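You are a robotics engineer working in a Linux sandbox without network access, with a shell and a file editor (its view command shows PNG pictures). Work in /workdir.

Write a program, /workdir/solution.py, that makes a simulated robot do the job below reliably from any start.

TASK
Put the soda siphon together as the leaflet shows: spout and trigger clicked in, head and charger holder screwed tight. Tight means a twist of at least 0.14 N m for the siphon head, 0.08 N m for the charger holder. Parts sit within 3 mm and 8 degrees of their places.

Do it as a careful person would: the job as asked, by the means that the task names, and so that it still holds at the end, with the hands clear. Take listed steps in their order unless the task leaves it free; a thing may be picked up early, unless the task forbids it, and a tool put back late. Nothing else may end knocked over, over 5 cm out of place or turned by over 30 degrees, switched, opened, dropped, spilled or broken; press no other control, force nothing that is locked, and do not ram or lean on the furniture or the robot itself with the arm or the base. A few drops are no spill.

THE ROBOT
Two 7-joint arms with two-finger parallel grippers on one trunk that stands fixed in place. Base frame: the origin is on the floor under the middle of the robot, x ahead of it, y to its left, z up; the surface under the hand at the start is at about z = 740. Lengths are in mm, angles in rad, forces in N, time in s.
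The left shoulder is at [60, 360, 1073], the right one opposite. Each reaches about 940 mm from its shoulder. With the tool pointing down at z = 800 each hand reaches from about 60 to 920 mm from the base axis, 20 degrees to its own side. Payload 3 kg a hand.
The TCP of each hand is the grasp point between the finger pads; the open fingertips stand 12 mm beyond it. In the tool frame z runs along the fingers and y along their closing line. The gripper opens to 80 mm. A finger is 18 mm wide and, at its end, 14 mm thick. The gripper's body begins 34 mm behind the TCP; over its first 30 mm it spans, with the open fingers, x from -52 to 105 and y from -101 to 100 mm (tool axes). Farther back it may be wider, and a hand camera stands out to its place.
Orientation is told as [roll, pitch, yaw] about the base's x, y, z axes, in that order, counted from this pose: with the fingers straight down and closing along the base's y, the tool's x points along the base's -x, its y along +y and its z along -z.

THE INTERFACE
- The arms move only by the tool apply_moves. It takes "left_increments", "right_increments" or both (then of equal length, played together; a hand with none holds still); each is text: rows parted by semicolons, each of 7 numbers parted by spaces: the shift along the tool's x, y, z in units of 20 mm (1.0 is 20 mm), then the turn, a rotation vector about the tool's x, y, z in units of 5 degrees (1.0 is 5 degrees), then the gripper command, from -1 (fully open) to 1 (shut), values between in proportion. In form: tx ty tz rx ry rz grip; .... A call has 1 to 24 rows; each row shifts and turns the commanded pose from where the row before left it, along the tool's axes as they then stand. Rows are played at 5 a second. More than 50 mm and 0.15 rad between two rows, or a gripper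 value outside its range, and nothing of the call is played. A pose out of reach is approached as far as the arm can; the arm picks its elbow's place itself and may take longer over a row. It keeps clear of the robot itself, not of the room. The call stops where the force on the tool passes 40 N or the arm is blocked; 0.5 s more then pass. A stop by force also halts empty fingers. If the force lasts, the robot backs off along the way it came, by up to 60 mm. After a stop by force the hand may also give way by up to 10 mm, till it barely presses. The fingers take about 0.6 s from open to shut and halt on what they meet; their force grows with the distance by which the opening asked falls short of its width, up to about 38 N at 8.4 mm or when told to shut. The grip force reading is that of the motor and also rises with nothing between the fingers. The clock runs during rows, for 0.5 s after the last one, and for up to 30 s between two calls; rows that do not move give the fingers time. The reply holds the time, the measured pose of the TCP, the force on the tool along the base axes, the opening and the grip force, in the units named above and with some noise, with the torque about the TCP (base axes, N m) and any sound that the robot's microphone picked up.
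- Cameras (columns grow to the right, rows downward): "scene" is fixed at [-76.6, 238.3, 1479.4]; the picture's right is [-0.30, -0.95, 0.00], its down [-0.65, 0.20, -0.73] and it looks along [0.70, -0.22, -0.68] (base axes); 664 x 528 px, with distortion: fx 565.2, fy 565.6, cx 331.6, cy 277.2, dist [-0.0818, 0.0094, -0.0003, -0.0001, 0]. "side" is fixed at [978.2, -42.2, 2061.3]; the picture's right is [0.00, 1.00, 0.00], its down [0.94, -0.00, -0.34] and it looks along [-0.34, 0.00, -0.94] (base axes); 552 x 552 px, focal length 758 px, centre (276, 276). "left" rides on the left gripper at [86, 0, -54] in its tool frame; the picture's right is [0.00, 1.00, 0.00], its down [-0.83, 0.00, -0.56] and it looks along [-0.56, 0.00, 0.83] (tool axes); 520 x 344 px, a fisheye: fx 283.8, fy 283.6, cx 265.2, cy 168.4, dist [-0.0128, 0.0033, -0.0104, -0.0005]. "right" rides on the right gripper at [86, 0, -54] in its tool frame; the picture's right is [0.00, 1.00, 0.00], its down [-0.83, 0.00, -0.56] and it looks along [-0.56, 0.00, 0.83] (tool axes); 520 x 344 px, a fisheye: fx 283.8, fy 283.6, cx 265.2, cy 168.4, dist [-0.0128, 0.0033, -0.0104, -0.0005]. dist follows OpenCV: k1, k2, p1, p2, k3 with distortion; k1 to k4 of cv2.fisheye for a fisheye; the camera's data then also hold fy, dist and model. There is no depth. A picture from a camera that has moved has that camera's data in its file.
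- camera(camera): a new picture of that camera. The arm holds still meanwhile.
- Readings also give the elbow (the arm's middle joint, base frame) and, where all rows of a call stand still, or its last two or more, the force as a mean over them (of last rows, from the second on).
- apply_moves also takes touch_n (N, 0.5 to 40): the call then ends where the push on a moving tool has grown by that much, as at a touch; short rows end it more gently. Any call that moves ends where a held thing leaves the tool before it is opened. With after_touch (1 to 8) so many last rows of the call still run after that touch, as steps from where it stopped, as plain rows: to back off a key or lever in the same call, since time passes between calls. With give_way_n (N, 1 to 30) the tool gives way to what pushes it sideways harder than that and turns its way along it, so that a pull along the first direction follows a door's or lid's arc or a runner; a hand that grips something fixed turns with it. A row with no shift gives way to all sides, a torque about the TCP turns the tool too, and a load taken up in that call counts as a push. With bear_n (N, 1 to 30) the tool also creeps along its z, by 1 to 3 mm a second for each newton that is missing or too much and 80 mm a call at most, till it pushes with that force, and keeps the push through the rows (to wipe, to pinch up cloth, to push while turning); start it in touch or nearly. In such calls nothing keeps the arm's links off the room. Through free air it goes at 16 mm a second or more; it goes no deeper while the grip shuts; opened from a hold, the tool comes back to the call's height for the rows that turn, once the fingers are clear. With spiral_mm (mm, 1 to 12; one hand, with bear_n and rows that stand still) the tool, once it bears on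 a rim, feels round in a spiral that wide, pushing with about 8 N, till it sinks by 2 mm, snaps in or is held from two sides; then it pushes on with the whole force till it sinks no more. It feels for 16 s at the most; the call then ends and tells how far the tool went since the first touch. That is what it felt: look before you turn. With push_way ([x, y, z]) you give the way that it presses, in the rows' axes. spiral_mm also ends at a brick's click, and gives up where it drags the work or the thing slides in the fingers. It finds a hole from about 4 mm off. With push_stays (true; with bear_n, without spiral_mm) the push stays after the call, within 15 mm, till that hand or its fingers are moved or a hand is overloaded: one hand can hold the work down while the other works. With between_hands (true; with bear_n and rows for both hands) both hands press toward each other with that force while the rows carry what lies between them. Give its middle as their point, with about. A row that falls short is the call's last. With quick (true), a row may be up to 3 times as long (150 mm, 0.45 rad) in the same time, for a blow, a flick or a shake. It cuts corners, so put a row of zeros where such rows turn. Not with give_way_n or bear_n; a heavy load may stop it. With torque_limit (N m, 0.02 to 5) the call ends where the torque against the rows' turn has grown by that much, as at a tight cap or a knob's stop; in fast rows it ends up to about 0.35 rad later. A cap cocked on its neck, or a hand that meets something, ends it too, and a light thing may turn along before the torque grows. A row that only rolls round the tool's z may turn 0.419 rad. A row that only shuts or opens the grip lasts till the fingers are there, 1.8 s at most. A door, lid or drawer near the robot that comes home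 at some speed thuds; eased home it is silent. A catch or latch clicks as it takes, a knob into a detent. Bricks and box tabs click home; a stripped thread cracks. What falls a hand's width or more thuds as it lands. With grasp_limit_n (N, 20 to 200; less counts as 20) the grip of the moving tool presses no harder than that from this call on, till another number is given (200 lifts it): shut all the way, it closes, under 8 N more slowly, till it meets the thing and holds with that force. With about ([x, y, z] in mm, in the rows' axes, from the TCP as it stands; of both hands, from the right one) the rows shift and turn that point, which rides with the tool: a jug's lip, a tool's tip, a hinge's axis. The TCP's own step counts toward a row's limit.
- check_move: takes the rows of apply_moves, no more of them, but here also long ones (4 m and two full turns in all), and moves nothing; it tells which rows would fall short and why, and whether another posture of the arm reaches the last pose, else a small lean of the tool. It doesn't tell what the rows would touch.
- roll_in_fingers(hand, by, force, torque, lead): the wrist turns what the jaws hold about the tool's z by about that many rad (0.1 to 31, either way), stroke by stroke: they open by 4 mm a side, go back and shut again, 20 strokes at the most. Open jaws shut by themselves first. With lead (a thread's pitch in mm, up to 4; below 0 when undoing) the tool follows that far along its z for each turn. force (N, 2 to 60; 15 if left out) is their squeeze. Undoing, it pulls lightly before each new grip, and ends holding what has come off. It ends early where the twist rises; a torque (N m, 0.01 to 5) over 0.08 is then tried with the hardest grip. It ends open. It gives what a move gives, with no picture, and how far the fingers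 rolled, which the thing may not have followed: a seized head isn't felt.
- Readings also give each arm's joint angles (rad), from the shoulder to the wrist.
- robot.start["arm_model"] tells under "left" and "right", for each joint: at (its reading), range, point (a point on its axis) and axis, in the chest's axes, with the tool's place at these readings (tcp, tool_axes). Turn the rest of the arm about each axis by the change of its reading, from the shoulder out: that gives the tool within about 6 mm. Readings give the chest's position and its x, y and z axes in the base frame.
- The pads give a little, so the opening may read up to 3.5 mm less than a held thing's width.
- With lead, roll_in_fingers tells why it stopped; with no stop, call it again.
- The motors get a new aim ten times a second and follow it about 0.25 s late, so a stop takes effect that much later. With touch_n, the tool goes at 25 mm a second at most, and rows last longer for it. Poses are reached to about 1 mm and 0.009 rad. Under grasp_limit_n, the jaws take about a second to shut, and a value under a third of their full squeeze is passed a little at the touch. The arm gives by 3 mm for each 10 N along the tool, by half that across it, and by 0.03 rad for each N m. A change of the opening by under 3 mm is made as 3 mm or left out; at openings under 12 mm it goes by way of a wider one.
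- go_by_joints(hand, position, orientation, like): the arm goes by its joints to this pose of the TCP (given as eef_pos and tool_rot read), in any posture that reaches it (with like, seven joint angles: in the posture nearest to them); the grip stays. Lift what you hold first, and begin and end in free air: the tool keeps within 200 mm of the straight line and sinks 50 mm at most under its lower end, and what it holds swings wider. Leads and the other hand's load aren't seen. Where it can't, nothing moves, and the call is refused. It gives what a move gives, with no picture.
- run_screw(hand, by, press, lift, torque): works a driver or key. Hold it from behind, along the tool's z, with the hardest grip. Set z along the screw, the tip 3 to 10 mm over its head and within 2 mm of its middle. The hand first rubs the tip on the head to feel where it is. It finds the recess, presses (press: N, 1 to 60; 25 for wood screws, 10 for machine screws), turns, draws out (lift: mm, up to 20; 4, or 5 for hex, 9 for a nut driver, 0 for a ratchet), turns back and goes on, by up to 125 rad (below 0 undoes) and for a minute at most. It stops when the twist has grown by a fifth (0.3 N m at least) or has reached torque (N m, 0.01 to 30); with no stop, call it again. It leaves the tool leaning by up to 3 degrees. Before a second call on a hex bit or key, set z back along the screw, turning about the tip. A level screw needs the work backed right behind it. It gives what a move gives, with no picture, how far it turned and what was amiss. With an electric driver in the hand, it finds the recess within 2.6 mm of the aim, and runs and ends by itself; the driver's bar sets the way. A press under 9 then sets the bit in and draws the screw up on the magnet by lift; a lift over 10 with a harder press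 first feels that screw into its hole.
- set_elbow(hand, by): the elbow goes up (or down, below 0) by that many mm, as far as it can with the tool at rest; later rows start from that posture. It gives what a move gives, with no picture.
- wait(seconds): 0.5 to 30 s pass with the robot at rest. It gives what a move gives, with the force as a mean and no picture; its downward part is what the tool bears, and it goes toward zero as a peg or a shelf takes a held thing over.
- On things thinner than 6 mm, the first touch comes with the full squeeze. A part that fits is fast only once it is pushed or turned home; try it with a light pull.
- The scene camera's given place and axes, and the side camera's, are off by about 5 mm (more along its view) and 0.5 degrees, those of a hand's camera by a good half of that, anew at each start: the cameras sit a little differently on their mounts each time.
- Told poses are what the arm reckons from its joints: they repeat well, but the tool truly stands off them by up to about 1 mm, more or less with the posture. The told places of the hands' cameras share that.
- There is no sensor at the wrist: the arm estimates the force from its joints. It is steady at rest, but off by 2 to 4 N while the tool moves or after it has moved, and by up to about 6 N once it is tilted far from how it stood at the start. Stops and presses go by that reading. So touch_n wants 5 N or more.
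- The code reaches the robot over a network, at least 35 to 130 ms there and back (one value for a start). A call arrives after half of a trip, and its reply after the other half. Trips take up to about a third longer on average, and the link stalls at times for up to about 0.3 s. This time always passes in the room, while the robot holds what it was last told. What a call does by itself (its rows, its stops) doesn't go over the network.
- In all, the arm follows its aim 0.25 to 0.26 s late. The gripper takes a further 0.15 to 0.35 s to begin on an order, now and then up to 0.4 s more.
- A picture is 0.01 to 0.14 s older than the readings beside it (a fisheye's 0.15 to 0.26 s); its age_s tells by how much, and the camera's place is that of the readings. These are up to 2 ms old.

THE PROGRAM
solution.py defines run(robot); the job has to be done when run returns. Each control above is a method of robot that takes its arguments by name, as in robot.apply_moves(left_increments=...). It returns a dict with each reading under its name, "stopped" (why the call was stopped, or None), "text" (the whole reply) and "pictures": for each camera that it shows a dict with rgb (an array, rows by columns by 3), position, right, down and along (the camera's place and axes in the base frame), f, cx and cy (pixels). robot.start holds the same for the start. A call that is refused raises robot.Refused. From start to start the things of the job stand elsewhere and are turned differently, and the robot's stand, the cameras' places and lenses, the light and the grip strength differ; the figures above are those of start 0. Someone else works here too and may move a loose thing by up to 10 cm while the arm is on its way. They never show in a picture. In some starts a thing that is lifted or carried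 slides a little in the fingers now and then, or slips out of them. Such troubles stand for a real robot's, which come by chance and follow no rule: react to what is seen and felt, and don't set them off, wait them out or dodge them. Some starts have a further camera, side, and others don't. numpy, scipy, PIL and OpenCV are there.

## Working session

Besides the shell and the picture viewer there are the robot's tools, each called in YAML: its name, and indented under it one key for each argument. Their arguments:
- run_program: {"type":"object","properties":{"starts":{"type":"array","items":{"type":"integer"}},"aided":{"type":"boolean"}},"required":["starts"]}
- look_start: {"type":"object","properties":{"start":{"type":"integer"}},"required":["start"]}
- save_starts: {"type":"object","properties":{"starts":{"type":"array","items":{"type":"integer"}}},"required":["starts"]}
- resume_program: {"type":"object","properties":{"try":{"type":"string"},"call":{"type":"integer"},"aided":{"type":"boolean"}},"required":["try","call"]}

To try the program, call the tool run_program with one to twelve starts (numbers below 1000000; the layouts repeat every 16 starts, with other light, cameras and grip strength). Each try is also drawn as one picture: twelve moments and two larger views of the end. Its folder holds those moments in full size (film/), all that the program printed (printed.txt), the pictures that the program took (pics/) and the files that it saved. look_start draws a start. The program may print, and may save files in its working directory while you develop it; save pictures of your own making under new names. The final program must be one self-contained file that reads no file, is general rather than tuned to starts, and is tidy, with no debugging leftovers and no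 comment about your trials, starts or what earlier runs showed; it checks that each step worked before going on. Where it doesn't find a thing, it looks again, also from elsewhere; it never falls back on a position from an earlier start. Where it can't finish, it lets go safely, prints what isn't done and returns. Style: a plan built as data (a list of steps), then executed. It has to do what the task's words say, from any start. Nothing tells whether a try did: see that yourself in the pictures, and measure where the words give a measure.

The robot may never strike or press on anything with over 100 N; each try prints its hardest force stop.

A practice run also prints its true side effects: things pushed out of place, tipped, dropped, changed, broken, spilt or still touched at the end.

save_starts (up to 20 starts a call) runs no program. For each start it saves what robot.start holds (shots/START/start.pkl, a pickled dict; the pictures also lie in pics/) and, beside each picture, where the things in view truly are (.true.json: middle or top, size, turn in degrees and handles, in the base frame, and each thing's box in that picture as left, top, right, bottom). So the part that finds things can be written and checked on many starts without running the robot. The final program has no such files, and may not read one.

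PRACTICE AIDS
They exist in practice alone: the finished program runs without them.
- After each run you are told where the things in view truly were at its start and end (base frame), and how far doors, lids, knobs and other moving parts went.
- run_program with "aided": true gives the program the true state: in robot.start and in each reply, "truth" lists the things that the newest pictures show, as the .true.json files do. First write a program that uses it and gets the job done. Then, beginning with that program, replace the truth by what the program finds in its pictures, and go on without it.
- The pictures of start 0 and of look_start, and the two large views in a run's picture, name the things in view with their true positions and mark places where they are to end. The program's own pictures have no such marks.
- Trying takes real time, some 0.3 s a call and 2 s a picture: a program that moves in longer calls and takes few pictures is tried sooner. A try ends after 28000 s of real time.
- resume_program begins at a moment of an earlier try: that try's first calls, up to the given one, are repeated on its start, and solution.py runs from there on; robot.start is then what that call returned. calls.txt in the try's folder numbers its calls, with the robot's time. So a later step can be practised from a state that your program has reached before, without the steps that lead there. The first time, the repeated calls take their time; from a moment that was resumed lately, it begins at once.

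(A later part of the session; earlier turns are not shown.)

```bash
cd /workdir && cat src/h_scout.py src/i_porter.py
```

```text
# ---------------------------------------------------------------- looking for things and at them

# Sights of the left hand, mirrored for the right: x of the spot looked at, the view's heading, its lean.
SWEEP = [(350, 0, 10), (560, 0, 35), (820, -15, 38), (760, -70, 22), (560, -90, 35), (360, -130, 28),
         (480, 180, 25), (420, 70, 25), (720, 35, 25)]
OVERVIEW = (260, 40, -160)
SEARCH_ORDER = ("bottle", "tube", "head", "holder", "sleeve", "seal", "trigger", "spout", "charger")


class Scout:
    """Finds and measures the things with the hand cameras."""

    def __init__(self, pilot):
        self.pilot, self.body, self.scene = pilot, pilot.body, pilot.scene
        self.middle = np.array([580.0, 0.0, 0.0])
        self.sightings = {}
        self.ground = None

    def tour(self, hand, sights, height=400.0):
        """Pictures of the table from free air; a sight is x, y, heading and lean."""
        self.pilot.park(OTHER[hand])
        arm, views = self.body.arms[hand], []
        if not self.pilot.loads[hand]:
            self.pilot.rise(hand)
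            self.body.jaws(hand, WIDEST)
        for x, y, way, lean in sights:
            spot, way = np.array([x, y, self.scene.table]), heading(way)
            tool = camera_at(spot + height * (Z - way * np.tan(np.radians(lean))), spot, way)[None]
            tool = raised(tool, self.pilot.lift_needed(tool, rider(WIDEST, self.pilot.loads[hand])))
            tool = arm.within_reach(tool)
            joints, ok = arm.solve(tool)
            if ok[0] and arm.margin(joints)[0] > 0.05:
                try:
                    self.pilot.swing(hand, tool[0], joints[0])
                except Refusal:
                    continue
                views.append(self.body.look(hand))
        return views

    def sweep(self):
        return [view for hand, side in zip(HANDS, (1, -1))
                for view in self.tour(hand, [(x, self.middle[1], side * way, lean) for x, way, lean in SWEEP])]

    def look_round(self, spot):
        hand = min(HANDS, key=lambda h: norm(self.body.arms[h].shoulder - spot) + 200 * bool(self.pilot.loads[h]))
        outward = bearing(spot - self.body.arms[hand].shoulder)
        return self.tour(hand, [(*spot[:2], outward + way, lean)
                                for way, lean in ((-120, 20), (-55, 25), (0, 12), (0, 35), (55, 25), (120, 20))])

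    def survey(self):
        """Finds the bottle, looks the table over round it, calibrates the cameras and finds all things."""
        views = []
        for hand, side in zip(HANDS, (1, -1)):
            views += self.tour(hand, [(520, side * y, 0, 15) for y in OVERVIEW], 520)
            bottle = find("bottle", [Z], views, self.scene, self.middle, 650)
            if bottle.score > FOUND:
                self.middle[1] = bottle.place[1, 3]
                break
        views = self.sweep()
        self.body.mounts, offsets, spots = calibrate(views)
        views = [view.recalibrated(self.body.mounts[view.hand], offsets[view.hand]) for view in views]
        self.body.offsets = {hand: self.body.offsets[hand] + offsets[hand] for hand in HANDS}
        self.map(views, spots)

    def map(self, views, spots):
        self.scene.clutter = find_leaflet(spots, self.scene.table)
        for name in SEARCH_ORDER:
            self.spot(name, views, self.middle, 450, [USUAL_RESTS[name]])
        if not self.scene.knows("bottle"):
            raise Trouble("the bottle is nowhere to be seen")
        rises = [fit(SHAPES[name], place, self.sightings[name], (2, 2, 4, 0, 0, 0), 3.0,
                     self.scene.blockers(name)).place[2, 3] - place[2, 3]
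                 for name, place in self.scene.places.items() if not self.scene.on_block(name, place)]
        self.scene.table += np.median(rises)
        self.scene.places = {name: raised(place, np.median(rises)) for name, place in self.scene.places.items()}
        self.ground = np.vstack([carry(place, SHAPES[name].middle)[:2] for name, place in self.scene.places.items()])

    def spot(self, name, views, middle, radius, rests):
        """Looks for a thing in some views; rests are sets of sides that may be up."""
        fits = []
        if name == "tube" and self.spot("block", views, middle, radius, [[Z]]):
            place, blockers = self.scene.places["block"] @ TUBE_HOLE, self.scene.blockers(name)
            near = nearest_views(views, carry(place, SHAPES[name].middle), blockers)
            if self.scene.may_be_at(name, place):
                fits.append(fit(SHAPES[name], place, near, (2, 2, 1, 1, 1, 0), 3.0, blockers))
        if best_of(fits).score < FOUND:
            fits += [find(name, ups, views, self.scene, middle, radius) for ups in rests]
        found = best_of(fits)
        if found.score < FOUND:
            return False
        self.scene.note(name, found.place)
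        self.sightings[name] = nearest_views(views, carry(found.place, SHAPES[name].middle), self.scene.blockers(name))
        return True

    def need(self, name):
        """Looks for a lost thing: round where it was last, then over the whole table."""
        if self.scene.knows(name):
            return
        rests = [USUAL_RESTS[name]] + [[up] for up in FALLEN_RESTS[name]]
        last = carry(self.scene.places[name], SHAPES[name].middle) if name in self.scene.places else None
        if not (last is not None and self.spot(name, self.look_round(last), last, 220, rests)
                or self.spot(name, self.sweep(), self.middle, 550, rests)):
            raise Trouble(f"the {name} is nowhere to be seen")
        if name == "bottle" and "head" in self.scene.siphon:
            self.follow_siphon(self.sightings[name], range(0, 360, 10))

    def confirm(self, name, hand):
        """Measures a loose part from close above; gives its place if that is much as it was known."""
        view, shape, place = self.body.look(hand), SHAPES[name], self.scene.places[name]
        spread, blockers = freedom(name, place, self.scene), self.scene.blockers(name)
        found = best_of(judged(name, fit(shape, start, [view], spread, 6.0, blockers), [view], blockers)
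                        for start in [place] + [place @ twin for twin in TWINS.get(name, [])])
        if found.score < FOUND:
            self.scene.lose(name, place)
            self.scene.decoys.append((name, place[:3, 3]))
            raise Trouble(f"the {name} is not where it was")
        found = fit(shape, found.place, [view] + self.sightings[name], spread, 2.0, blockers)
        self.scene.note(name, found.place)
        if norm(carry(found.place, shape.points) - carry(place, shape.points)).max() > 12:
            self.sightings[name] = []
            raise Trouble(f"the {name} lies otherwise than it did")
        return found.place

    def screens(self, without=()):
        """The hands, their loads and the siphon, as far as they hide other things."""
        solids = self.scene.cores(set(self.scene.siphon) - set(without))
        for hand, load in self.pilot.loads.items():
            solids += self.pilot.hand_solids(hand)
            if load and load.name not in without:
                solids += [solid.moved(self.pilot.held_place(hand)) for solid in SHAPES[load.name].core]
        return solids

    def follow_load(self, hand, views):
        """Measures how a part sits between the fingers, where it may have slid or swung."""
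        load, tool = self.pilot.loads[hand], self.body.tool(hand)
        starts = [tool @ turn(Y, angle) @ load.seat for angle in sorted(range(-40, 41, 5), key=abs)]
        found = track(SHAPES[load.name], starts, lattice((-14, 0, -14), (14, 0, 14), 2) @ tool[:3, :3].T, views,
                      (2, 0.6, 2, 1.5, 4, 1.5), self.screens([load.name]), tool)
        if found.score < FOUND:
            raise Trouble(f"the {load.name} cannot be made out in the {hand} hand")
        load.seat = inverse(tool) @ found.place

    def follow_siphon(self, views, spins=(0, -12, 12, -24, 24)):
        """Measures where the siphon stands and, once it has its head, how it is turned."""
        name = "head" if "head" in self.scene.siphon else "bottle"
        place = self.scene.places[name]
        found = track(SHAPES[name], [place @ turn(Z, spin) for spin in (spins if name == "head" else [0])],
                      lattice((-16, -16, 0), (16, 16, 0), 2), views, (2, 2, 0.5, 0, 0, 4 * (name == "head")),
                      self.screens([name]), place)
        if found.score < FOUND:
            self.scene.away.add("bottle")
            raise Trouble("the siphon is not where it was")
        self.scene.note(name, found.place)

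    def measure(self, name, place, views):
        """Fits a part that should sit in the siphon, at about a place."""
        blockers = self.screens([name])
        spin = 0 if name in ROUND else 3
        found = track(SHAPES[name], [place], lattice((-2, -2, -2), (2, 2, 14), 2), views, (2, 2, 3, 4, 4, spin), blockers)
        return judged(name, found, views, blockers)

    def watch(self, hand, point, tools):
        """Posts the other hand where its camera sees a point from the side, clear of some poses of this one."""
        opening = self.body.opening(hand)
        busy = self.pilot.arm_solids(hand) + [solid for tool in tools for solid in hand_solids(tool, opening)]
        screens = self.scene.hulls(self.scene.siphon) + self.pilot.hand_solids(hand) + self.scene.clutter[:1]
        screens = [solid for solid in screens if solid.distance(point) > 0]
        ways, costs = [], []
        for distance, dip, way in itertools.product((190, 230, 280, 340), (12, 25, 38), range(0, 360, 15)):
            sight = heading(way) * np.cos(np.radians(dip)) - Z * np.sin(np.radians(dip))
            eye = point - distance * sight
            if not any(solid.hides(point[None], eye)[0] for solid in screens):
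                tool = camera_at(eye, point, Z)
                ways.append([pose(-60 * heading(way)) @ tool, tool])
                costs.append(distance / 40 + 4 * (1 - abs(sight @ tools[0][:3, 1])))
        solids = self.scene.solids() + [solid.grown(15) for solid in busy]
        route = best_route(self.pilot.routes(OTHER[hand], ways, rider(WIDEST), solids, np.array(costs)) if ways else [])
        if not route:
            raise Trouble(f"the {OTHER[hand]} hand finds no place to watch from")
        self.body.jaws(route.hand, WIDEST)
        self.pilot.enter(route, 2)
        self.pilot.exits[route.hand] = route.poses[1]

    def both_look(self, hand):
        return [self.body.look(hand), self.body.look(OTHER[hand])]


# ---------------------------------------------------------------- grips, and getting a part into the right one

CLEARANCE = 13.0
HOVER = 65.0
HANDOVER_COST, DETOUR_COST = 6.0, 14.0


@dataclass
class Grip:
    """A pose of the tool in a part's frame. Grips of one kind differ by a turn about a round part's axis."""
    pose: np.ndarray
    width: float
    final: bool
    kind: int
    cost: float

    @property
    def span(self):
        return self.width + CLEARANCE


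@cache
def grips(name):
    """All grips with which a hand fits round a part."""
    found, kinds = [], itertools.count()
    for pinch in PINCHES[name]:
        balls = np.vstack([HAND_BALLS, finger_balls(pinch.width + 2),
                           finger_balls(pinch.width + CLEARANCE) - [0, 0, 20, 0]])
        sides = (1,) if name in ROUND else (1, -1)
        for (rank, (x, z)), side, tilt in itertools.product(enumerate(pinch.pads), sides, range(-180, 180, 15)):
            axes = axes_zy(X if pinch.line[2] else -Z, side * pinch.line)
            frame = pose(pinch.point, axes) @ turn(Y, tilt) @ shift(-x, 0, -z)
            if gap_to(SHAPES[name].hull, carry_balls([frame], balls))[0] > 0:
                kind, final = next(kinds), abs(tilt) <= pinch.lean
                found += [Grip(turn(Z, spin) @ frame, pinch.width, final, kind, 0.5 * rank + final * abs(tilt) / 20)
                          for spin in (range(0, 360, 15) if name in ROUND else [0])]
    return found


class Porter:
    """Takes parts up, passes them from hand to hand and sets them down."""

    def __init__(self, scout):
        self.scout, self.pilot, self.body, self.scene = scout, scout.pilot, scout.body, scout.scene

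    def floors(self, name, tools, width):
        """For tools that hold a part at its place: how far above it the fingers or the part itself stop."""
        heights = np.arange(JOINTS[name].rest, JOINTS[name].loose + 0.1, 0.5)
        fingers = carry_balls(tools, np.vstack([finger_balls(width), finger_balls(width + CLEARANCE)]))
        solids = self.scene.hulls(self.scene.siphon)
        floors = np.full(len(tools), np.nan)
        for height in heights:
            left = np.flatnonzero(np.isnan(floors))
            floors[left[gap_to(solids, fingers[left] + [0, 0, height, 0]) > 0.45]] = height
        return floors

    def way_in(self, hand, name, seat, width):
        """The best route on which a hand can put in a part that it holds so."""
        home, arms = self.scene.home(name), self.body.arms
        homes = np.array([home @ turn(Z, spin) for spin in ([0] if name in SOCKETS else range(0, 360, 15))])
        tools = homes @ inverse(seat)
        floors = self.floors(name, tools, width)
        if not (usable := np.isfinite(floors)).any():
            return None
        homes, tools, floors = homes[usable], tools[usable], floors[usable]
        farther = max((home[:3, 3] - arm.shoulder for arm in arms.values()), key=norm)
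        costs = 4 * np.abs(homes[:, :3, 0] @ unit(farther)) * (name == "head") * (norm(farther) > 650)
        ways = np.stack([raised(tools, JOINTS[name].mouths[0] + 22), raised(tools, floors)], 1)
        span = width + CLEARANCE
        return best_route(self.pilot.routes(hand, ways, rider(span), self.scene.solids([name]), costs, 0.4,
                                            rider(span, Load(name, seat, width))))

    def ways_to(self, hand, name):
        """The best route to a loose part for each kind of grip, with that grip."""
        place, solids, found = self.scene.places[name], self.scene.solids([name]), {}
        for width in {pinch.width for pinch in PINCHES[name]}:
            choice = [grip for grip in grips(name) if grip.width == width and place[2, :3] @ grip.pose[:3, 2] < -0.6]
            if not choice:
                continue
            tools = place @ np.array([grip.pose for grip in choice])
            costs = np.degrees(np.arccos(np.minimum(-tools[:, 2, 2], 1))) / 20 + 8 * np.abs(tools[:, 2, 1])
            for route in self.pilot.routes(hand, np.stack([tools @ shift(z=-HOVER), tools], 1), rider(width + CLEARANCE),
                                           solids, costs + [grip.cost for grip in choice], 0.5):
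                found.setdefault(choice[route.index].kind, (route, choice[route.index]))
        return list(found.values())

    def takeover(self, name, given, width, worth):
        """The best grip with which a hand can take a part from the other's grip; worth rates it for putting in."""
        choice = [grip for grip in grips(name) if grip.final and np.isfinite(worth(grip))]
        if not choice:
            return None, -np.inf
        balls = rider(choice[0].span)
        balls = np.vstack([balls, balls - [0, 0, 30, 0]])
        solids = hand_solids(given, width) + hand_solids(given, width + CLEARANCE)[len(HAND_BODY):]
        gaps = gap_to(solids, carry_balls([grip.pose for grip in choice], balls))
        return max(((grip, worth(grip) + 2 * np.log(min(gap, 6) / 6) - grip.cost)
                    for grip, gap in zip(choice, gaps) if gap > 2), key=lambda pair: pair[1], default=(None, -np.inf))

    def plan_pick(self, name):
        """Chooses a route and a grip, and what is to follow: putting in, a handover or a move on the table."""
        worths = {}

        def worth(hand, grip):
            if (hand, grip.kind) not in worths:
                route = self.way_in(hand, name, inverse(grip.pose), grip.width) if grip.final else None
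                worths[hand, grip.kind] = route.merit if route else -np.inf
            return worths[hand, grip.kind]

        best, best_merit = None, -np.inf
        options = sorted((option for hand in HANDS for option in self.ways_to(hand, name)), key=lambda o: -o[0].merit)
        for route, grip in options:
            if route.merit <= best_merit:
                break
            sequels = [(worth(route.hand, grip), True, None), (-DETOUR_COST - 8, False, None)]
            if route.merit - HANDOVER_COST > max(best_merit, route.merit + sequels[0][0]):
                taken, merit = self.takeover(name, grip.pose, grip.width, lambda g: worth(OTHER[route.hand], g))
                sequels.append((merit - HANDOVER_COST, True, taken))
            merit, *sequel = max(sequels, key=lambda sequel: sequel[0])
            if route.merit + merit > best_merit:
                best, best_merit = (route, grip, *sequel), route.merit + merit
        if not best:
            self.scene.away.add(name)
            raise Trouble(f"no hand can get at the {name}")
        return best

    def shut(self, hand, name, width):
        """Shuts the fingers; tells whether they have met something of that width."""
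        self.body.jaws(hand, 0, grasp_limit_n=GENTLE.get(name, 200))
        return -4.5 < self.body.opening(hand) - width < 3 and self.body.opening(hand) > 2

    def reach_to(self, hand, target):
        """Brings open fingers round a part, along their own direction."""
        near = target @ shift(z=-18)
        met = self.pilot.feel(hand, [near], 10, 10)
        if not met:
            self.pilot.aim(hand, (0, 0, 0), near[:3, 3], 0.6)
            met = self.pilot.feel(hand, [target], 3, 7)
        if met and norm(self.body.tool(hand)[:3, 3] - target[:3, 3]) > 2.5:
            self.pilot.back_off(hand, 40)
            raise Trouble(f"the {hand} hand met something on its way to a grip")

    def pick(self, name, route, grip):
        hand = route.hand
        self.pilot.park(OTHER[hand])
        self.body.asked[hand] = grip.span
        self.pilot.enter(route)
        target = self.scout.confirm(name, hand) @ grip.pose
        self.reach_to(hand, target)
        if not self.shut(hand, name, grip.width):
            self.body.jaws(hand, grip.span + 6)
            self.pilot.back_off(hand)
            raise Trouble(f"the {hand} hand missed the {name}")
        self.pilot.loads[hand] = Load(name, inverse(grip.pose), grip.width)
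        self.scene.away.add(name)
        self.pilot.move(hand, [raised(target, 45)], 10)

    def let_go(self, hand):
        load, place = self.pilot.loads[hand], self.pilot.held_place(hand)
        self.pilot.loads[hand] = None
        self.scene.lose(load.name, place)
        self.body.jaws(hand, self.body.opening(hand) + CLEARANCE + 2)
        self.pilot.back_off(hand)

    def meeting(self, giver, taken):
        """The poses and postures in which one hand holds a part out and the other stands ready for it."""
        arms, taker, side = self.body.arms, OTHER[giver], np.sign(self.body.arms[giver].shoulder[1])
        spot = (470, np.clip(self.scout.ground[:, 1].mean(), -120, 200), self.scene.table + 450)
        parts = np.tile(pose(spot), (3000, 1, 1))
        parts[:, :3, :3] = Rotation.random(len(parts), np.random.default_rng(1)).as_matrix()
        gives, takes = parts @ inverse(self.pilot.loads[giver].seat), parts @ taken.pose
        keep = ((side * gives[:, 1, 2] < -0.3) & (side * takes[:, 1, 2] > 0.3)
                & (np.maximum(gives[:, 2, 2], takes[:, 2, 2]) < 0.2))
        if not keep.any():
            raise Trouble("the hands cannot meet")
        gives, takes = gives[keep], takes[keep]
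        readies = takes @ shift(z=-130)
        (give_joints, ok_a), (ready_joints, ok_b) = arms[giver].solve(gives), arms[taker].solve(readies)
        take_joints, ok_c = arms[taker].solve(takes, ready_joints)
        margins = np.min([arms[giver].margin(give_joints), arms[taker].margin(ready_joints),
                          arms[taker].margin(take_joints)], 0)
        merit = (np.minimum(margins, 0.5) - 0.3 * np.abs(gives[:, 2, 2] - takes[:, 2, 2])
                 - 0.2 * (np.abs(gives[:, 0, 2]) + np.abs(takes[:, 0, 2])))
        for k in sorted(np.flatnonzero(ok_a & ok_b & ok_c & (margins > 0.15)), key=lambda k: -merit[k]):
            giving, taking = arms[giver].balls(give_joints[k])[0], arms[taker].balls(take_joints[k])[0]
            if gap_to(ball_solids(giving), taking) > 20 and gap_to(self.scene.solids(), np.vstack([giving, taking])) > 20:
                return gives[k], give_joints[k], readies[k], ready_joints[k]
        raise Trouble("the hands cannot meet")

    def hand_over(self, giver, taken):
        taker, load = OTHER[giver], self.pilot.loads[giver]
        give, give_joints, ready, ready_joints = self.meeting(giver, taken)
        self.pilot.swing(giver, give, give_joints)
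        self.pilot.swing(taker, ready, ready_joints)
        self.pilot.exits[taker] = ready
        self.body.asked[taker] = taken.span
        self.pilot.move(taker, [ready @ shift(z=130 - HOVER)])
        self.scout.follow_load(giver, self.scout.both_look(giver))
        target = self.pilot.held_place(giver) @ taken.pose
        if gap_to(self.pilot.hand_solids(giver), carry_balls([target], rider(taken.span))[0]) < 0.5:
            raise Trouble(f"the {load.name} leaves no room for the {taker} hand")
        self.reach_to(taker, target)
        if not self.shut(taker, load.name, taken.width):
            self.body.jaws(taker, taken.span)
            raise Trouble(f"the {taker} hand missed the {load.name}")
        del self.pilot.exits[taker]
        self.pilot.loads.update({taker: Load(load.name, inverse(taken.pose), taken.width), giver: None})
        self.body.jaws(giver, load.width + CLEARANCE)
        self.pilot.back_off(giver, 110)
        self.pilot.park(giver)

    def free_spots(self):
        """Places among the things, and so on the table, with room round them; the handiest first."""
        ground = self.scout.ground
        spots = lattice(ground.min(0), ground.max(0), 15)
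        sides = ConvexHull(ground).equations
        spots = spots[(spots @ sides[:, :2].T + sides[:, 2]).max(1) < 0]
        spots = np.column_stack([spots, np.full(len(spots), self.scene.table)])
        room = np.min([solid.distance(spots + 10 * Z) for solid in self.scene.solids()], 0)
        reach = np.max([norm((spots - arm.shoulder)[:, :2]) for arm in self.body.arms.values()], 0)
        merit = np.minimum(room, 70) - 0.25 * np.maximum(reach - 720, 0)
        return [spots[k] for k in np.argsort(-merit) if room[k] > 25]

    def set_down(self, hand):
        """Sets a part down on a free place, in the rest that suits its grip best."""
        load = self.pilot.loads[hand]
        shape, balls = SHAPES[load.name], rider(load.width + CLEARANCE + 2, load)
        stances = []
        for rank, ups in enumerate((USUAL_RESTS[load.name], FALLEN_RESTS[load.name], [Z])):
            for up, spin in itertools.product(ups, range(0, 360, 15) if load.name in ROUND else [0]):
                tool = shape.resting(up) @ turn(Z, spin) @ inverse(load.seat)
                lift = 1 - (balls[:, :3] @ tool[2, :3] - balls[:, 3]).min() - tool[2, 3]
                stances.append((4 * rank + lift + tool[2, 2] + 100 * max(tool[2, 2] + 0.6, 0), raised(tool, lift)))
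        stance = min(stances, key=lambda stance: stance[0])[1]
        for spot in self.free_spots()[:40:4]:
            tools = np.array([pose(spot) @ turn(Z, yaw) @ stance for yaw in range(0, 360, 30)])
            ways = np.stack([raised(tools, 30), tools], 1)
            if route := best_route(self.pilot.routes(hand, ways, balls, self.scene.solids(), least=4)):
                self.pilot.park(OTHER[hand])
                self.pilot.enter(route)
                self.pilot.feel(hand, [raised(route.poses[-1], -2)], 3, 6)
                self.let_go(hand)
                return
        raise Trouble(f"there is no place to set the {load.name} down")

    def fetch(self, name):
        """Gets a part into a grip in which it can be put in; gives the route on which it is."""
        for _ in range(4):
            hand = next((hand for hand, load in self.pilot.loads.items() if load), None)
            if not hand:
                self.scout.need(name)
                route, grip, ready, taken = self.plan_pick(name)
                hand = route.hand
                self.pick(name, route, grip)
                if not ready:
                    self.set_down(hand)
                    continue
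                if taken:
                    self.hand_over(hand, taken)
                    hand = OTHER[hand]
            load = self.pilot.loads[hand]
            if route := self.way_in(hand, name, load.seat, load.width):
                return route
            self.set_down(hand)
        raise Trouble(f"the {name} cannot be brought into a good grip")
```

```bash
cd /workdir && cat src/e_vision.py src/f_finder.py
```

```text
# ---------------------------------------------------------------- pictures

def sample(image, pixels):
    pixels = np.asarray(pixels, np.float32)
    flat = pixels.reshape(-1, 2)
    width = 1024
    padded = np.pad(flat, ((0, -len(flat) % width + width), (0, 0))).reshape(-1, width, 2)
    values = cv2.remap(image, padded, None, cv2.INTER_LINEAR, borderMode=cv2.BORDER_REPLICATE)
    return values.reshape(-1, *image.shape[2:])[:len(flat)].reshape(pixels.shape[:-1] + image.shape[2:])


class View:
    """One picture of a hand's fisheye camera."""

    def __init__(self, picture, hand, tool, opening, mount=CAMERA_MOUNT):
        self.picture, self.hand, self.tool, self.opening = picture, hand, tool, opening
        self.rgb = picture["rgb"]
        self.focal = np.array([picture["f"], picture.get("fy", picture["f"])])
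        self.centre = np.array([picture["cx"], picture["cy"]])
        self.lens = np.r_[np.asarray(picture["dist"])[::-1], 1.0]
        self.frame = tool @ mount

    def recalibrated(self, mount, offset):
        return View(self.picture, self.hand, pose(offset) @ self.tool, self.opening, mount)

    @property
    def eye(self):
        return self.frame[:3, 3]

    def project(self, points):
        local = (points - self.eye) @ self.frame[:3, :3]
        angle = np.minimum(np.arctan2(norm(local[..., :2]), local[..., 2]), 1.3)
        return self.centre + self.focal * unit(local[..., :2]) * (angle * np.polyval(self.lens, angle ** 2))[..., None]

    def rays(self, pixels):
        """Directions in the camera's own axes."""
        flat = (pixels - self.centre) / self.focal
        angle = bent = norm(flat)
        for _ in range(8):
            angle = bent / np.polyval(self.lens, angle ** 2)
        return np.concatenate([unit(flat) * np.sin(angle)[..., None], np.cos(angle)[..., None]], -1)

    @cached_property
    def smooth(self):
        return cv2.GaussianBlur(self.rgb.astype(np.float32), (0, 0), 0.6)

    @cached_property
    def free(self):
        """Where the picture shows something other than the hand itself."""
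        height, width = self.rgb.shape[:2]
        pixels = np.dstack(np.meshgrid(np.arange(width), np.arange(height)))
        mask = (norm((pixels - self.centre) / self.focal) < 1.02).astype(np.uint8)
        mask[:3] = mask[-3:] = mask[:, :3] = mask[:, -3:] = 0
        for solid in finger_solids(self.opening) + HAND_BODY[:1]:
            corners = carry(self.tool @ solid.frame, lattice(-np.array(solid.half), solid.half, 8))
            cv2.fillConvexPoly(mask, cv2.convexHull(np.round(self.project(corners)).astype(np.int32)), 0)
        return cv2.erode(mask, np.ones((5, 5), np.uint8)).astype(np.float32)

    @cached_property
    def grain(self):
        """The edges' strength from 0 to 1, as a vector at twice the angle of their normal."""
        logs = np.log(self.smooth + 20)
        dx, dy = (cv2.Sobel(logs, cv2.CV_32F, k, 1 - k) / 8 for k in (1, 0))
        field = np.dstack([np.sum(dx * dx - dy * dy, 2), np.sum(2 * dx * dy, 2)])
        return field / (norm(field)[..., None] + 0.05 ** 2) * self.free[..., None]

    @cached_property
    def looks(self):
        """For each pixel: redness, yellowness, brightness against the picture's, and edges round it."""
        red, green, blue = np.log(self.smooth + 8).transpose(2, 0, 1)
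        return np.dstack([red - green, green - blue, red - np.percentile(red, 75).astype(np.float32),
                          cv2.GaussianBlur(norm(self.grain), (0, 0), 2.0)])

    def shows(self, points, blockers=()):
        seen = sample(self.free, self.project(points)) > 0.99
        for solid in blockers:
            if solid.distance(self.eye) > 10:
                seen &= ~solid.hides(points, self.eye)
        return seen

    def outline(self, shape, place, blockers=()):
        """The shape's edges in this picture: points in the shape's frame, pixels, normals, weights."""
        points, along, outer = shape.edges(carry(inverse(place), self.eye))
        world = carry(place, points)
        pixels = self.project(world)
        run = self.project(carry(place, points + 0.1 * along)) - pixels
        scale = norm(run) * 10 * norm(world - self.eye) / self.focal[0]
        seen = self.shows(world, blockers) & (scale > 0.25)
        weights = np.minimum(scale, 1) * np.where(outer, 1.0, 0.6)
        return points[seen], pixels[seen], unit(run[seen, ::-1] * [1, -1]), weights[seen]

    def contrast(self, pixels, normals, offsets):
        """How sharply the colour changes across each edge, at offsets along its normal, from 0 to 1."""
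        lines = pixels[:, None] + normals[:, None] * offsets[:, None]
        side = np.stack([normals[:, 1], -normals[:, 0]], 1)[:, None]
        ahead, behind = (sum(sample(self.smooth, lines + 0.7 * way * normals[:, None] + k * side) for k in (-1, 1)) / 2
                         for way in (1, -1))
        return norm(ahead - behind) / (norm(ahead + behind) / 2 + 60)


# ---------------------------------------------------------------- fitting a shape to pictures

@dataclass
class Fit:
    place: np.ndarray
    score: float


def best_of(fits):
    return max(fits, key=lambda found: found.score, default=Fit(np.eye(4), 0.0))


def nearest_edges(view, pixels, normals, reach):
    """For each edge point, the offset to the best edge close by, and how good that edge is."""
    offsets = np.arange(-np.ceil(2 * reach) - 1, np.ceil(2 * reach) + 1.1, 0.5)
    strength = view.contrast(pixels, normals, offsets)
    before, middle, after = strength[:, :-2], strength[:, 1:-1], strength[:, 2:]
    peaks = offsets[1:-1] + 0.25 * (after - before) / np.maximum(2 * middle - before - after, 1e-9)
    merit = np.where((middle >= before) & (middle > after), middle ** 2 / (middle ** 2 + 0.06 ** 2), 0)
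    peaks = np.where(merit > 0, peaks, 0)
    best = (merit * middle ** 0.3 * np.exp(-0.5 * (peaks / reach) ** 2)).argmax(1)
    rows = np.arange(len(best))
    return peaks[rows, best], merit[rows, best]


def fit(shape, start, views, spread, reach=4.0, blockers=(), pivot=None):
    """Moves a shape until its edges lie on those of the pictures.

    spread says how far it may shift (mm) and turn (degrees), along the base's axes or those of pivot.
    """
    pivot = pose(carry(start, shape.middle)) if pivot is None else pivot
    scale = np.array(spread, float) * np.r_[np.ones(3), np.radians(np.ones(3))]
    rest = inverse(pivot) @ start

    def placed(amounts):
        return pivot @ nudge(amounts * scale) @ rest

    amounts, score = np.zeros(6), 0.0
    for width in np.r_[np.geomspace(max(reach, 1.0), 1.0, 5), 1.0, 1.0]:
        place = placed(amounts)
        tried = np.array([placed(amounts + 0.01 * axis) for axis in np.eye(6)])
        rows = []
        for view in views:
            points, pixels, normals, weights = view.outline(shape, place, blockers)
            if len(points) > 5:
                moved = view.project(points @ tried[:, :3, :3].transpose(0, 2, 1) + tried[:, None, :3, 3])
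                slopes = np.sum((moved - pixels) * normals, -1).T / 0.01
                rows.append((slopes, *nearest_edges(view, pixels, normals, width), weights))
        if not rows:
            return Fit(start, 0.0)
        slopes, offsets, merit, weights = (np.concatenate(column) for column in zip(*rows))
        score = float(np.sum(weights * merit * np.exp(-0.5 * offsets ** 2)) / weights.sum())
        step = np.zeros(6)
        for _ in range(4):
            trust = weights * merit / (1 + ((offsets - slopes @ step) / (0.8 * width)) ** 2) ** 2 / width ** 2
            step = np.linalg.solve((slopes.T * trust) @ slopes + np.eye(6), (slopes.T * trust) @ offsets - amounts)
        amounts = amounts + step
    return Fit(placed(amounts), score)


# ---------------------------------------------------------------- calibration of the hand cameras

def match_views(views):
    """Pairs of rays that show the same spot: the two views' numbers, the two rays and their accuracy."""
    finder = cv2.SIFT_create(nfeatures=900, contrastThreshold=0.02)
    found = []
    for view in views:
        spots, marks = finder.detectAndCompute(cv2.cvtColor(view.rgb, cv2.COLOR_RGB2GRAY), view.free.astype(np.uint8))
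        if len(spots) < 8:
            found.append(None)
            continue
        found.append((view.rays(np.array([spot.pt for spot in spots]) - 0.25),
                      np.sqrt(marks / marks.sum(1, keepdims=True)), np.array([spot.size for spot in spots])))
    pairs = []
    for i, j in itertools.combinations([k for k, item in enumerate(found) if item], 2):
        base = views[j].eye - views[i].eye
        if not 40 < norm(base) < 450:
            continue
        (rays_i, marks_i, size_i), (rays_j, marks_j, size_j) = found[i], found[j]
        planes = unit(np.cross(base, rays_i @ views[i].frame[:3, :3].T))
        alike = np.where(np.abs(planes @ views[j].frame[:3, :3] @ rays_j.T) < 0.08, marks_i @ marks_j.T, 0)
        best = alike.argmax(1)
        second, first = np.sqrt(np.maximum(2 - 2 * np.sort(alike, 1)[:, -2:], 0)).T
        keep = np.flatnonzero((first < 0.75 * second) & (first < 0.49) & (alike.argmax(0)[best] == np.arange(len(best))))
        accuracy = (0.25 + 0.02 * (size_i[keep] + size_j[best[keep]])) / views[i].focal[0]
        pairs.append((np.full(len(keep), i), np.full(len(keep), j), rays_i[keep], rays_j[best[keep]], accuracy))
    if not pairs:
        raise Trouble("the pictures have nothing in common")
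    return [np.concatenate(column) for column in zip(*pairs)]


def calibrate(views):
    """Finds how each camera sits on its hand and how far the two arms' readings disagree.

    Also gives the spots in space that the pictures agree on.
    """
    first, second, rays_a, rays_b, accuracy = match_views(views)
    side = np.array([HANDS.index(view.hand) for view in views])
    told = np.array([view.tool @ CAMERA_MOUNT for view in views])
    mount_spread = np.array([4, 4, 4, 0.008, 0.008, 0.008])
    view_spread = np.array([0.15, 0.15, 0.15, 0.0003, 0.0003, 0.0003])

    def mounts(values):
        return np.array([nudge(six * mount_spread) for six in values[:12].reshape(2, 6)])

    def sight_lines(values):
        frames, own = told @ mounts(values)[side], values[15:].reshape(-1, 6) * view_spread
        eyes = frames[:, :3, 3] + np.outer(side - 0.5, values[12:15]) + own[:, :3]
        axes = Rotation.from_rotvec(own[:, 3:]).as_matrix() @ frames[:, :3, :3]
        return (eyes[first], np.einsum("nab,nb->na", axes[first], rays_a),
                eyes[second], np.einsum("nab,nb->na", axes[second], rays_b))

    def misses(values):
        eye_a, a, eye_b, b = sight_lines(values)
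        base = unit(eye_b - eye_a)
        across_a, across_b = np.cross(base, a), np.cross(base, b)
        return np.sum(across_a * b, 1) / np.hypot(norm(across_a), norm(across_b)) / accuracy

    values = np.zeros(15 + 6 * len(views))
    for index, width in enumerate((20, 8, 4, 2, 1.5, 1.5, 1.5, 1.5)):
        miss = misses(values)
        if index in (0, 3):
            slopes = np.column_stack([(misses(values + 1e-3 * axis) - miss) / 1e-3 for axis in np.eye(len(values))])
        weighted = slopes.T / (1 + (miss / width) ** 2) ** 2 / 3
        values -= np.linalg.solve(weighted @ slopes + np.eye(len(values)), weighted @ miss + values)
    eye_a, a, eye_b, b = sight_lines(values)
    normal = np.cross(a, b)
    depth = np.sum(np.cross(eye_b - eye_a, b) * normal, 1) / np.maximum(norm(normal) ** 2, 1e-9)
    good = (np.abs(misses(values)) < 2) & (norm(normal) > 0.2) & (depth > 80)
    return (dict(zip(HANDS, CAMERA_MOUNT @ mounts(values))), dict(zip(HANDS, np.outer((-0.5, 0.5), values[12:15]))),
            (eye_a + depth[:, None] * a)[good])


# ---------------------------------------------------------------- finding things in pictures

FOUND = 0.36


def paint(name, looks):
    """How much some pixels look like the thing, from 0 to 1."""
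    low, high = np.array(PAINTS[name], np.float32).T
    return np.prod(np.clip(0.5 + np.minimum(looks - low, high - looks) / np.float32(PAINT_BLUR), 0, 1), -1)


def judged(name, found, views, blockers):
    """A fit, marked down where the colour inside its outline is not the thing's."""
    points = carry(found.place, SHAPES[name].balls[:, :3])
    looks = np.concatenate([sample(view.looks, view.project(points[view.shows(points, blockers)])) for view in views])
    agreement = paint(name, looks).mean() if len(looks) else 0.0
    return Fit(found.place, found.score * min(1.0, 0.4 + 2 * agreement))


def likely_spots(name, rest, views, middle, radius):
    """The places round a middle where the pictures agree on the thing's colour, best first."""
    shape, step = SHAPES[name], 4.0
    line = np.arange(-radius, radius + step, step)
    spots = (middle + np.dstack([*np.meshgrid(line, line), np.zeros((len(line),) * 2)])).astype(np.float32)
    top = carry(rest, shape.points)[:, 2].max()
    total = np.zeros(spots.shape[:2] + (2,)) + [0, 1]
    for view in views:
        image = np.dstack([paint(name, view.looks) * view.free, view.free])
        for height in (0.5 * top, 0.85 * top):
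            total += sample(image, view.project(spots + np.float32(height * Z)))
    agreed, width = total[..., 0] / total[..., 1], max(np.median(shape.size) / 4, 6) / step
    agreed = ndimage.gaussian_filter(agreed, 0.7 * width) - 0.8 * ndimage.gaussian_filter(agreed, 2.5 * width)
    peaks = (agreed == ndimage.maximum_filter(agreed, int(4 * max(width, 3)) + 1)) & (agreed > 0.15 * agreed.max())
    return spots[peaks][np.argsort(-agreed[peaks])].astype(float)


def nearest_views(views, point, blockers, count=8):
    showing = [view for view in views if view.shows(point[None], blockers)[0]]
    return sorted(showing, key=lambda view: norm(view.eye - point))[:count]


def slide(shape, starts, views, shifts, step, blockers):
    """Each start, shifted to where its outline matches the pictures best; the best of them first."""
    marks, totals = np.zeros((len(starts), len(shifts))), np.full(len(starts), 1.0)
    for view in views:
        blur = 0.35 * step * view.focal[0] / norm(view.eye - starts[0][:3, 3])
        grain = cv2.GaussianBlur(view.grain, (0, 0), blur)
        for index, start in enumerate(starts):
            outline = view.outline(shape, start, blockers)
            points, pixels, normals, weights = (column[::max(1, len(column) // 60)] for column in outline)
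            slopes = view.project(carry(start, points)[:, None] + np.eye(3)) - pixels[:, None]
            wanted = np.column_stack([normals[:, 0] ** 2 - normals[:, 1] ** 2, 2 * normals[:, 0] * normals[:, 1]])
            marks[index] += np.einsum("psk,pk->s", sample(grain, pixels[:, None] + shifts @ slopes),
                                      wanted * weights[:, None])
            totals[index] += weights.sum()
    return [pose(shifts[marks[k].argmax()]) @ starts[k] for k in np.argsort(-marks.max(1) / totals)]


def track(shape, starts, shifts, views, spread, blockers, pivot=None):
    """Fits a shape where it was, at the first start, unless another start or a shift of it fits clearly better."""
    still = fit(shape, starts[0], views, spread, 4.0, blockers, pivot)
    moved = best_of(fit(shape, start, views, spread, 3.0, blockers, pivot)
                    for start in slide(shape, starts, views, shifts, 2.0, blockers)[:2])
    return moved if moved.score > still.score + 0.03 else still


def spins_unseen(name, place):
    return name in ROUND and abs(place[2, 2]) > 0.9


def freedom(name, place, scene):
    """How far a loose thing may be off a guess: on the block, or off the table, it may be raised or lean."""
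    spin = 0 if spins_unseen(name, place) else 6
    if scene.on_block(name, place) or carry(place, SHAPES[name].points)[:, 2].min() > scene.table + 5:
        return 3, 3, 4, 6, 6, spin
    return 3, 3, 0.3, 0, 0, spin


def examine(name, rests, spot, views, scene):
    """The best fit of a thing near a spot."""
    shape, blockers = SHAPES[name], scene.blockers(name)
    views = nearest_views(views, spot + carry(rests[0], shape.middle), blockers)
    if len(views) < 2:
        return best_of([])
    radius = 10 + 0.4 * np.ptp(carry(rests[0], shape.points)[:, :2], axis=0).max()
    step = max(3.0, radius / 11)
    starts = [pose(spot) @ turn(Z, yaw) @ rest for rest in rests
              for yaw in ([0] if spins_unseen(name, rest) else range(0, 360, 15))]
    shifts = lattice((-radius, -radius, 0), (radius, radius, 0), step)
    if any(scene.on_block(name, start) for start in starts):
        shifts = np.vstack([shifts, shifts + PLATE_TOP * Z])
    fits = (fit(shape, start, views, freedom(name, start, scene), 4.0, blockers)
            for start in slide(shape, starts, views[:5], shifts, step, blockers)[:4])
    found = best_of(found for found in fits if scene.may_be_at(name, found.place))
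    if found.score > 0:
        found = fit(shape, found.place, views, freedom(name, found.place, scene), 3.0, blockers)
    return judged(name, found, views, blockers)


def find(name, ups, views, scene, middle, radius):
    """The best fit of a thing that lies with one of some sides up, within a radius of a middle."""
    rests = [SHAPES[name].resting(up) for up in ups]
    spots = likely_spots(name, rests[0], views, np.r_[middle[:2], scene.table], radius)
    spots = [spot for spot in spots if scene.has_room(name, np.r_[spot + 12 * Z, 3][None], ["block"])]
    return best_of(examine(name, rests, spot, views, scene) for spot in spots[:4 if name == "bottle" else 7])


def find_leaflet(spots, table):
    """Solids for the leaning leaflet and for the unseen room behind it."""
    spots = spots[spots[:, 2] > table + 15]
    if len(spots) < 50:
        return []
    corners = spots[np.random.default_rng(0).integers(len(spots), size=(400, 3))]
    normals = unit(np.cross(corners[:, 1] - corners[:, 0], corners[:, 2] - corners[:, 0]))
    near = np.abs(normals @ spots.T - np.sum(normals * corners[:, 0], 1)[:, None]) < 3
    sheet = spots[near[(near.sum(1) * (np.abs(np.abs(normals[:, 2]) - 0.5) < 0.35)).argmax()]]
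    if len(sheet) < 50:
        return []
    middle = sheet.mean(0)
    normal = np.linalg.svd(sheet - middle, full_matrices=False)[2][2]
    axes = axes_zy(normal * np.sign(normal[2]), Z)
    foot = middle - axes[:, 1] * (middle[2] - table) / axes[2, 1]
    ends = np.percentile((sheet - foot) @ axes[:, 0], (0.5, 99.5))
    far = norm(foot[:2] + np.outer(ends, axes[:2, 0])).argmax()
    low, high = ends + np.where(np.arange(2) == far, 300, 40) * (-1, 1)
    depth, height = LEAFLET_LENGTH * norm(axes[:2, 1]), LEAFLET_LENGTH * axes[2, 1]
    return [box((low, 0, -60), (high, LEAFLET_LENGTH, 1), pose(foot, axes)),
            box((low - 100, depth, 0), (high + 100, 1000, height), pose(foot, axes_zy(Z, axes[:, 1])))]
```

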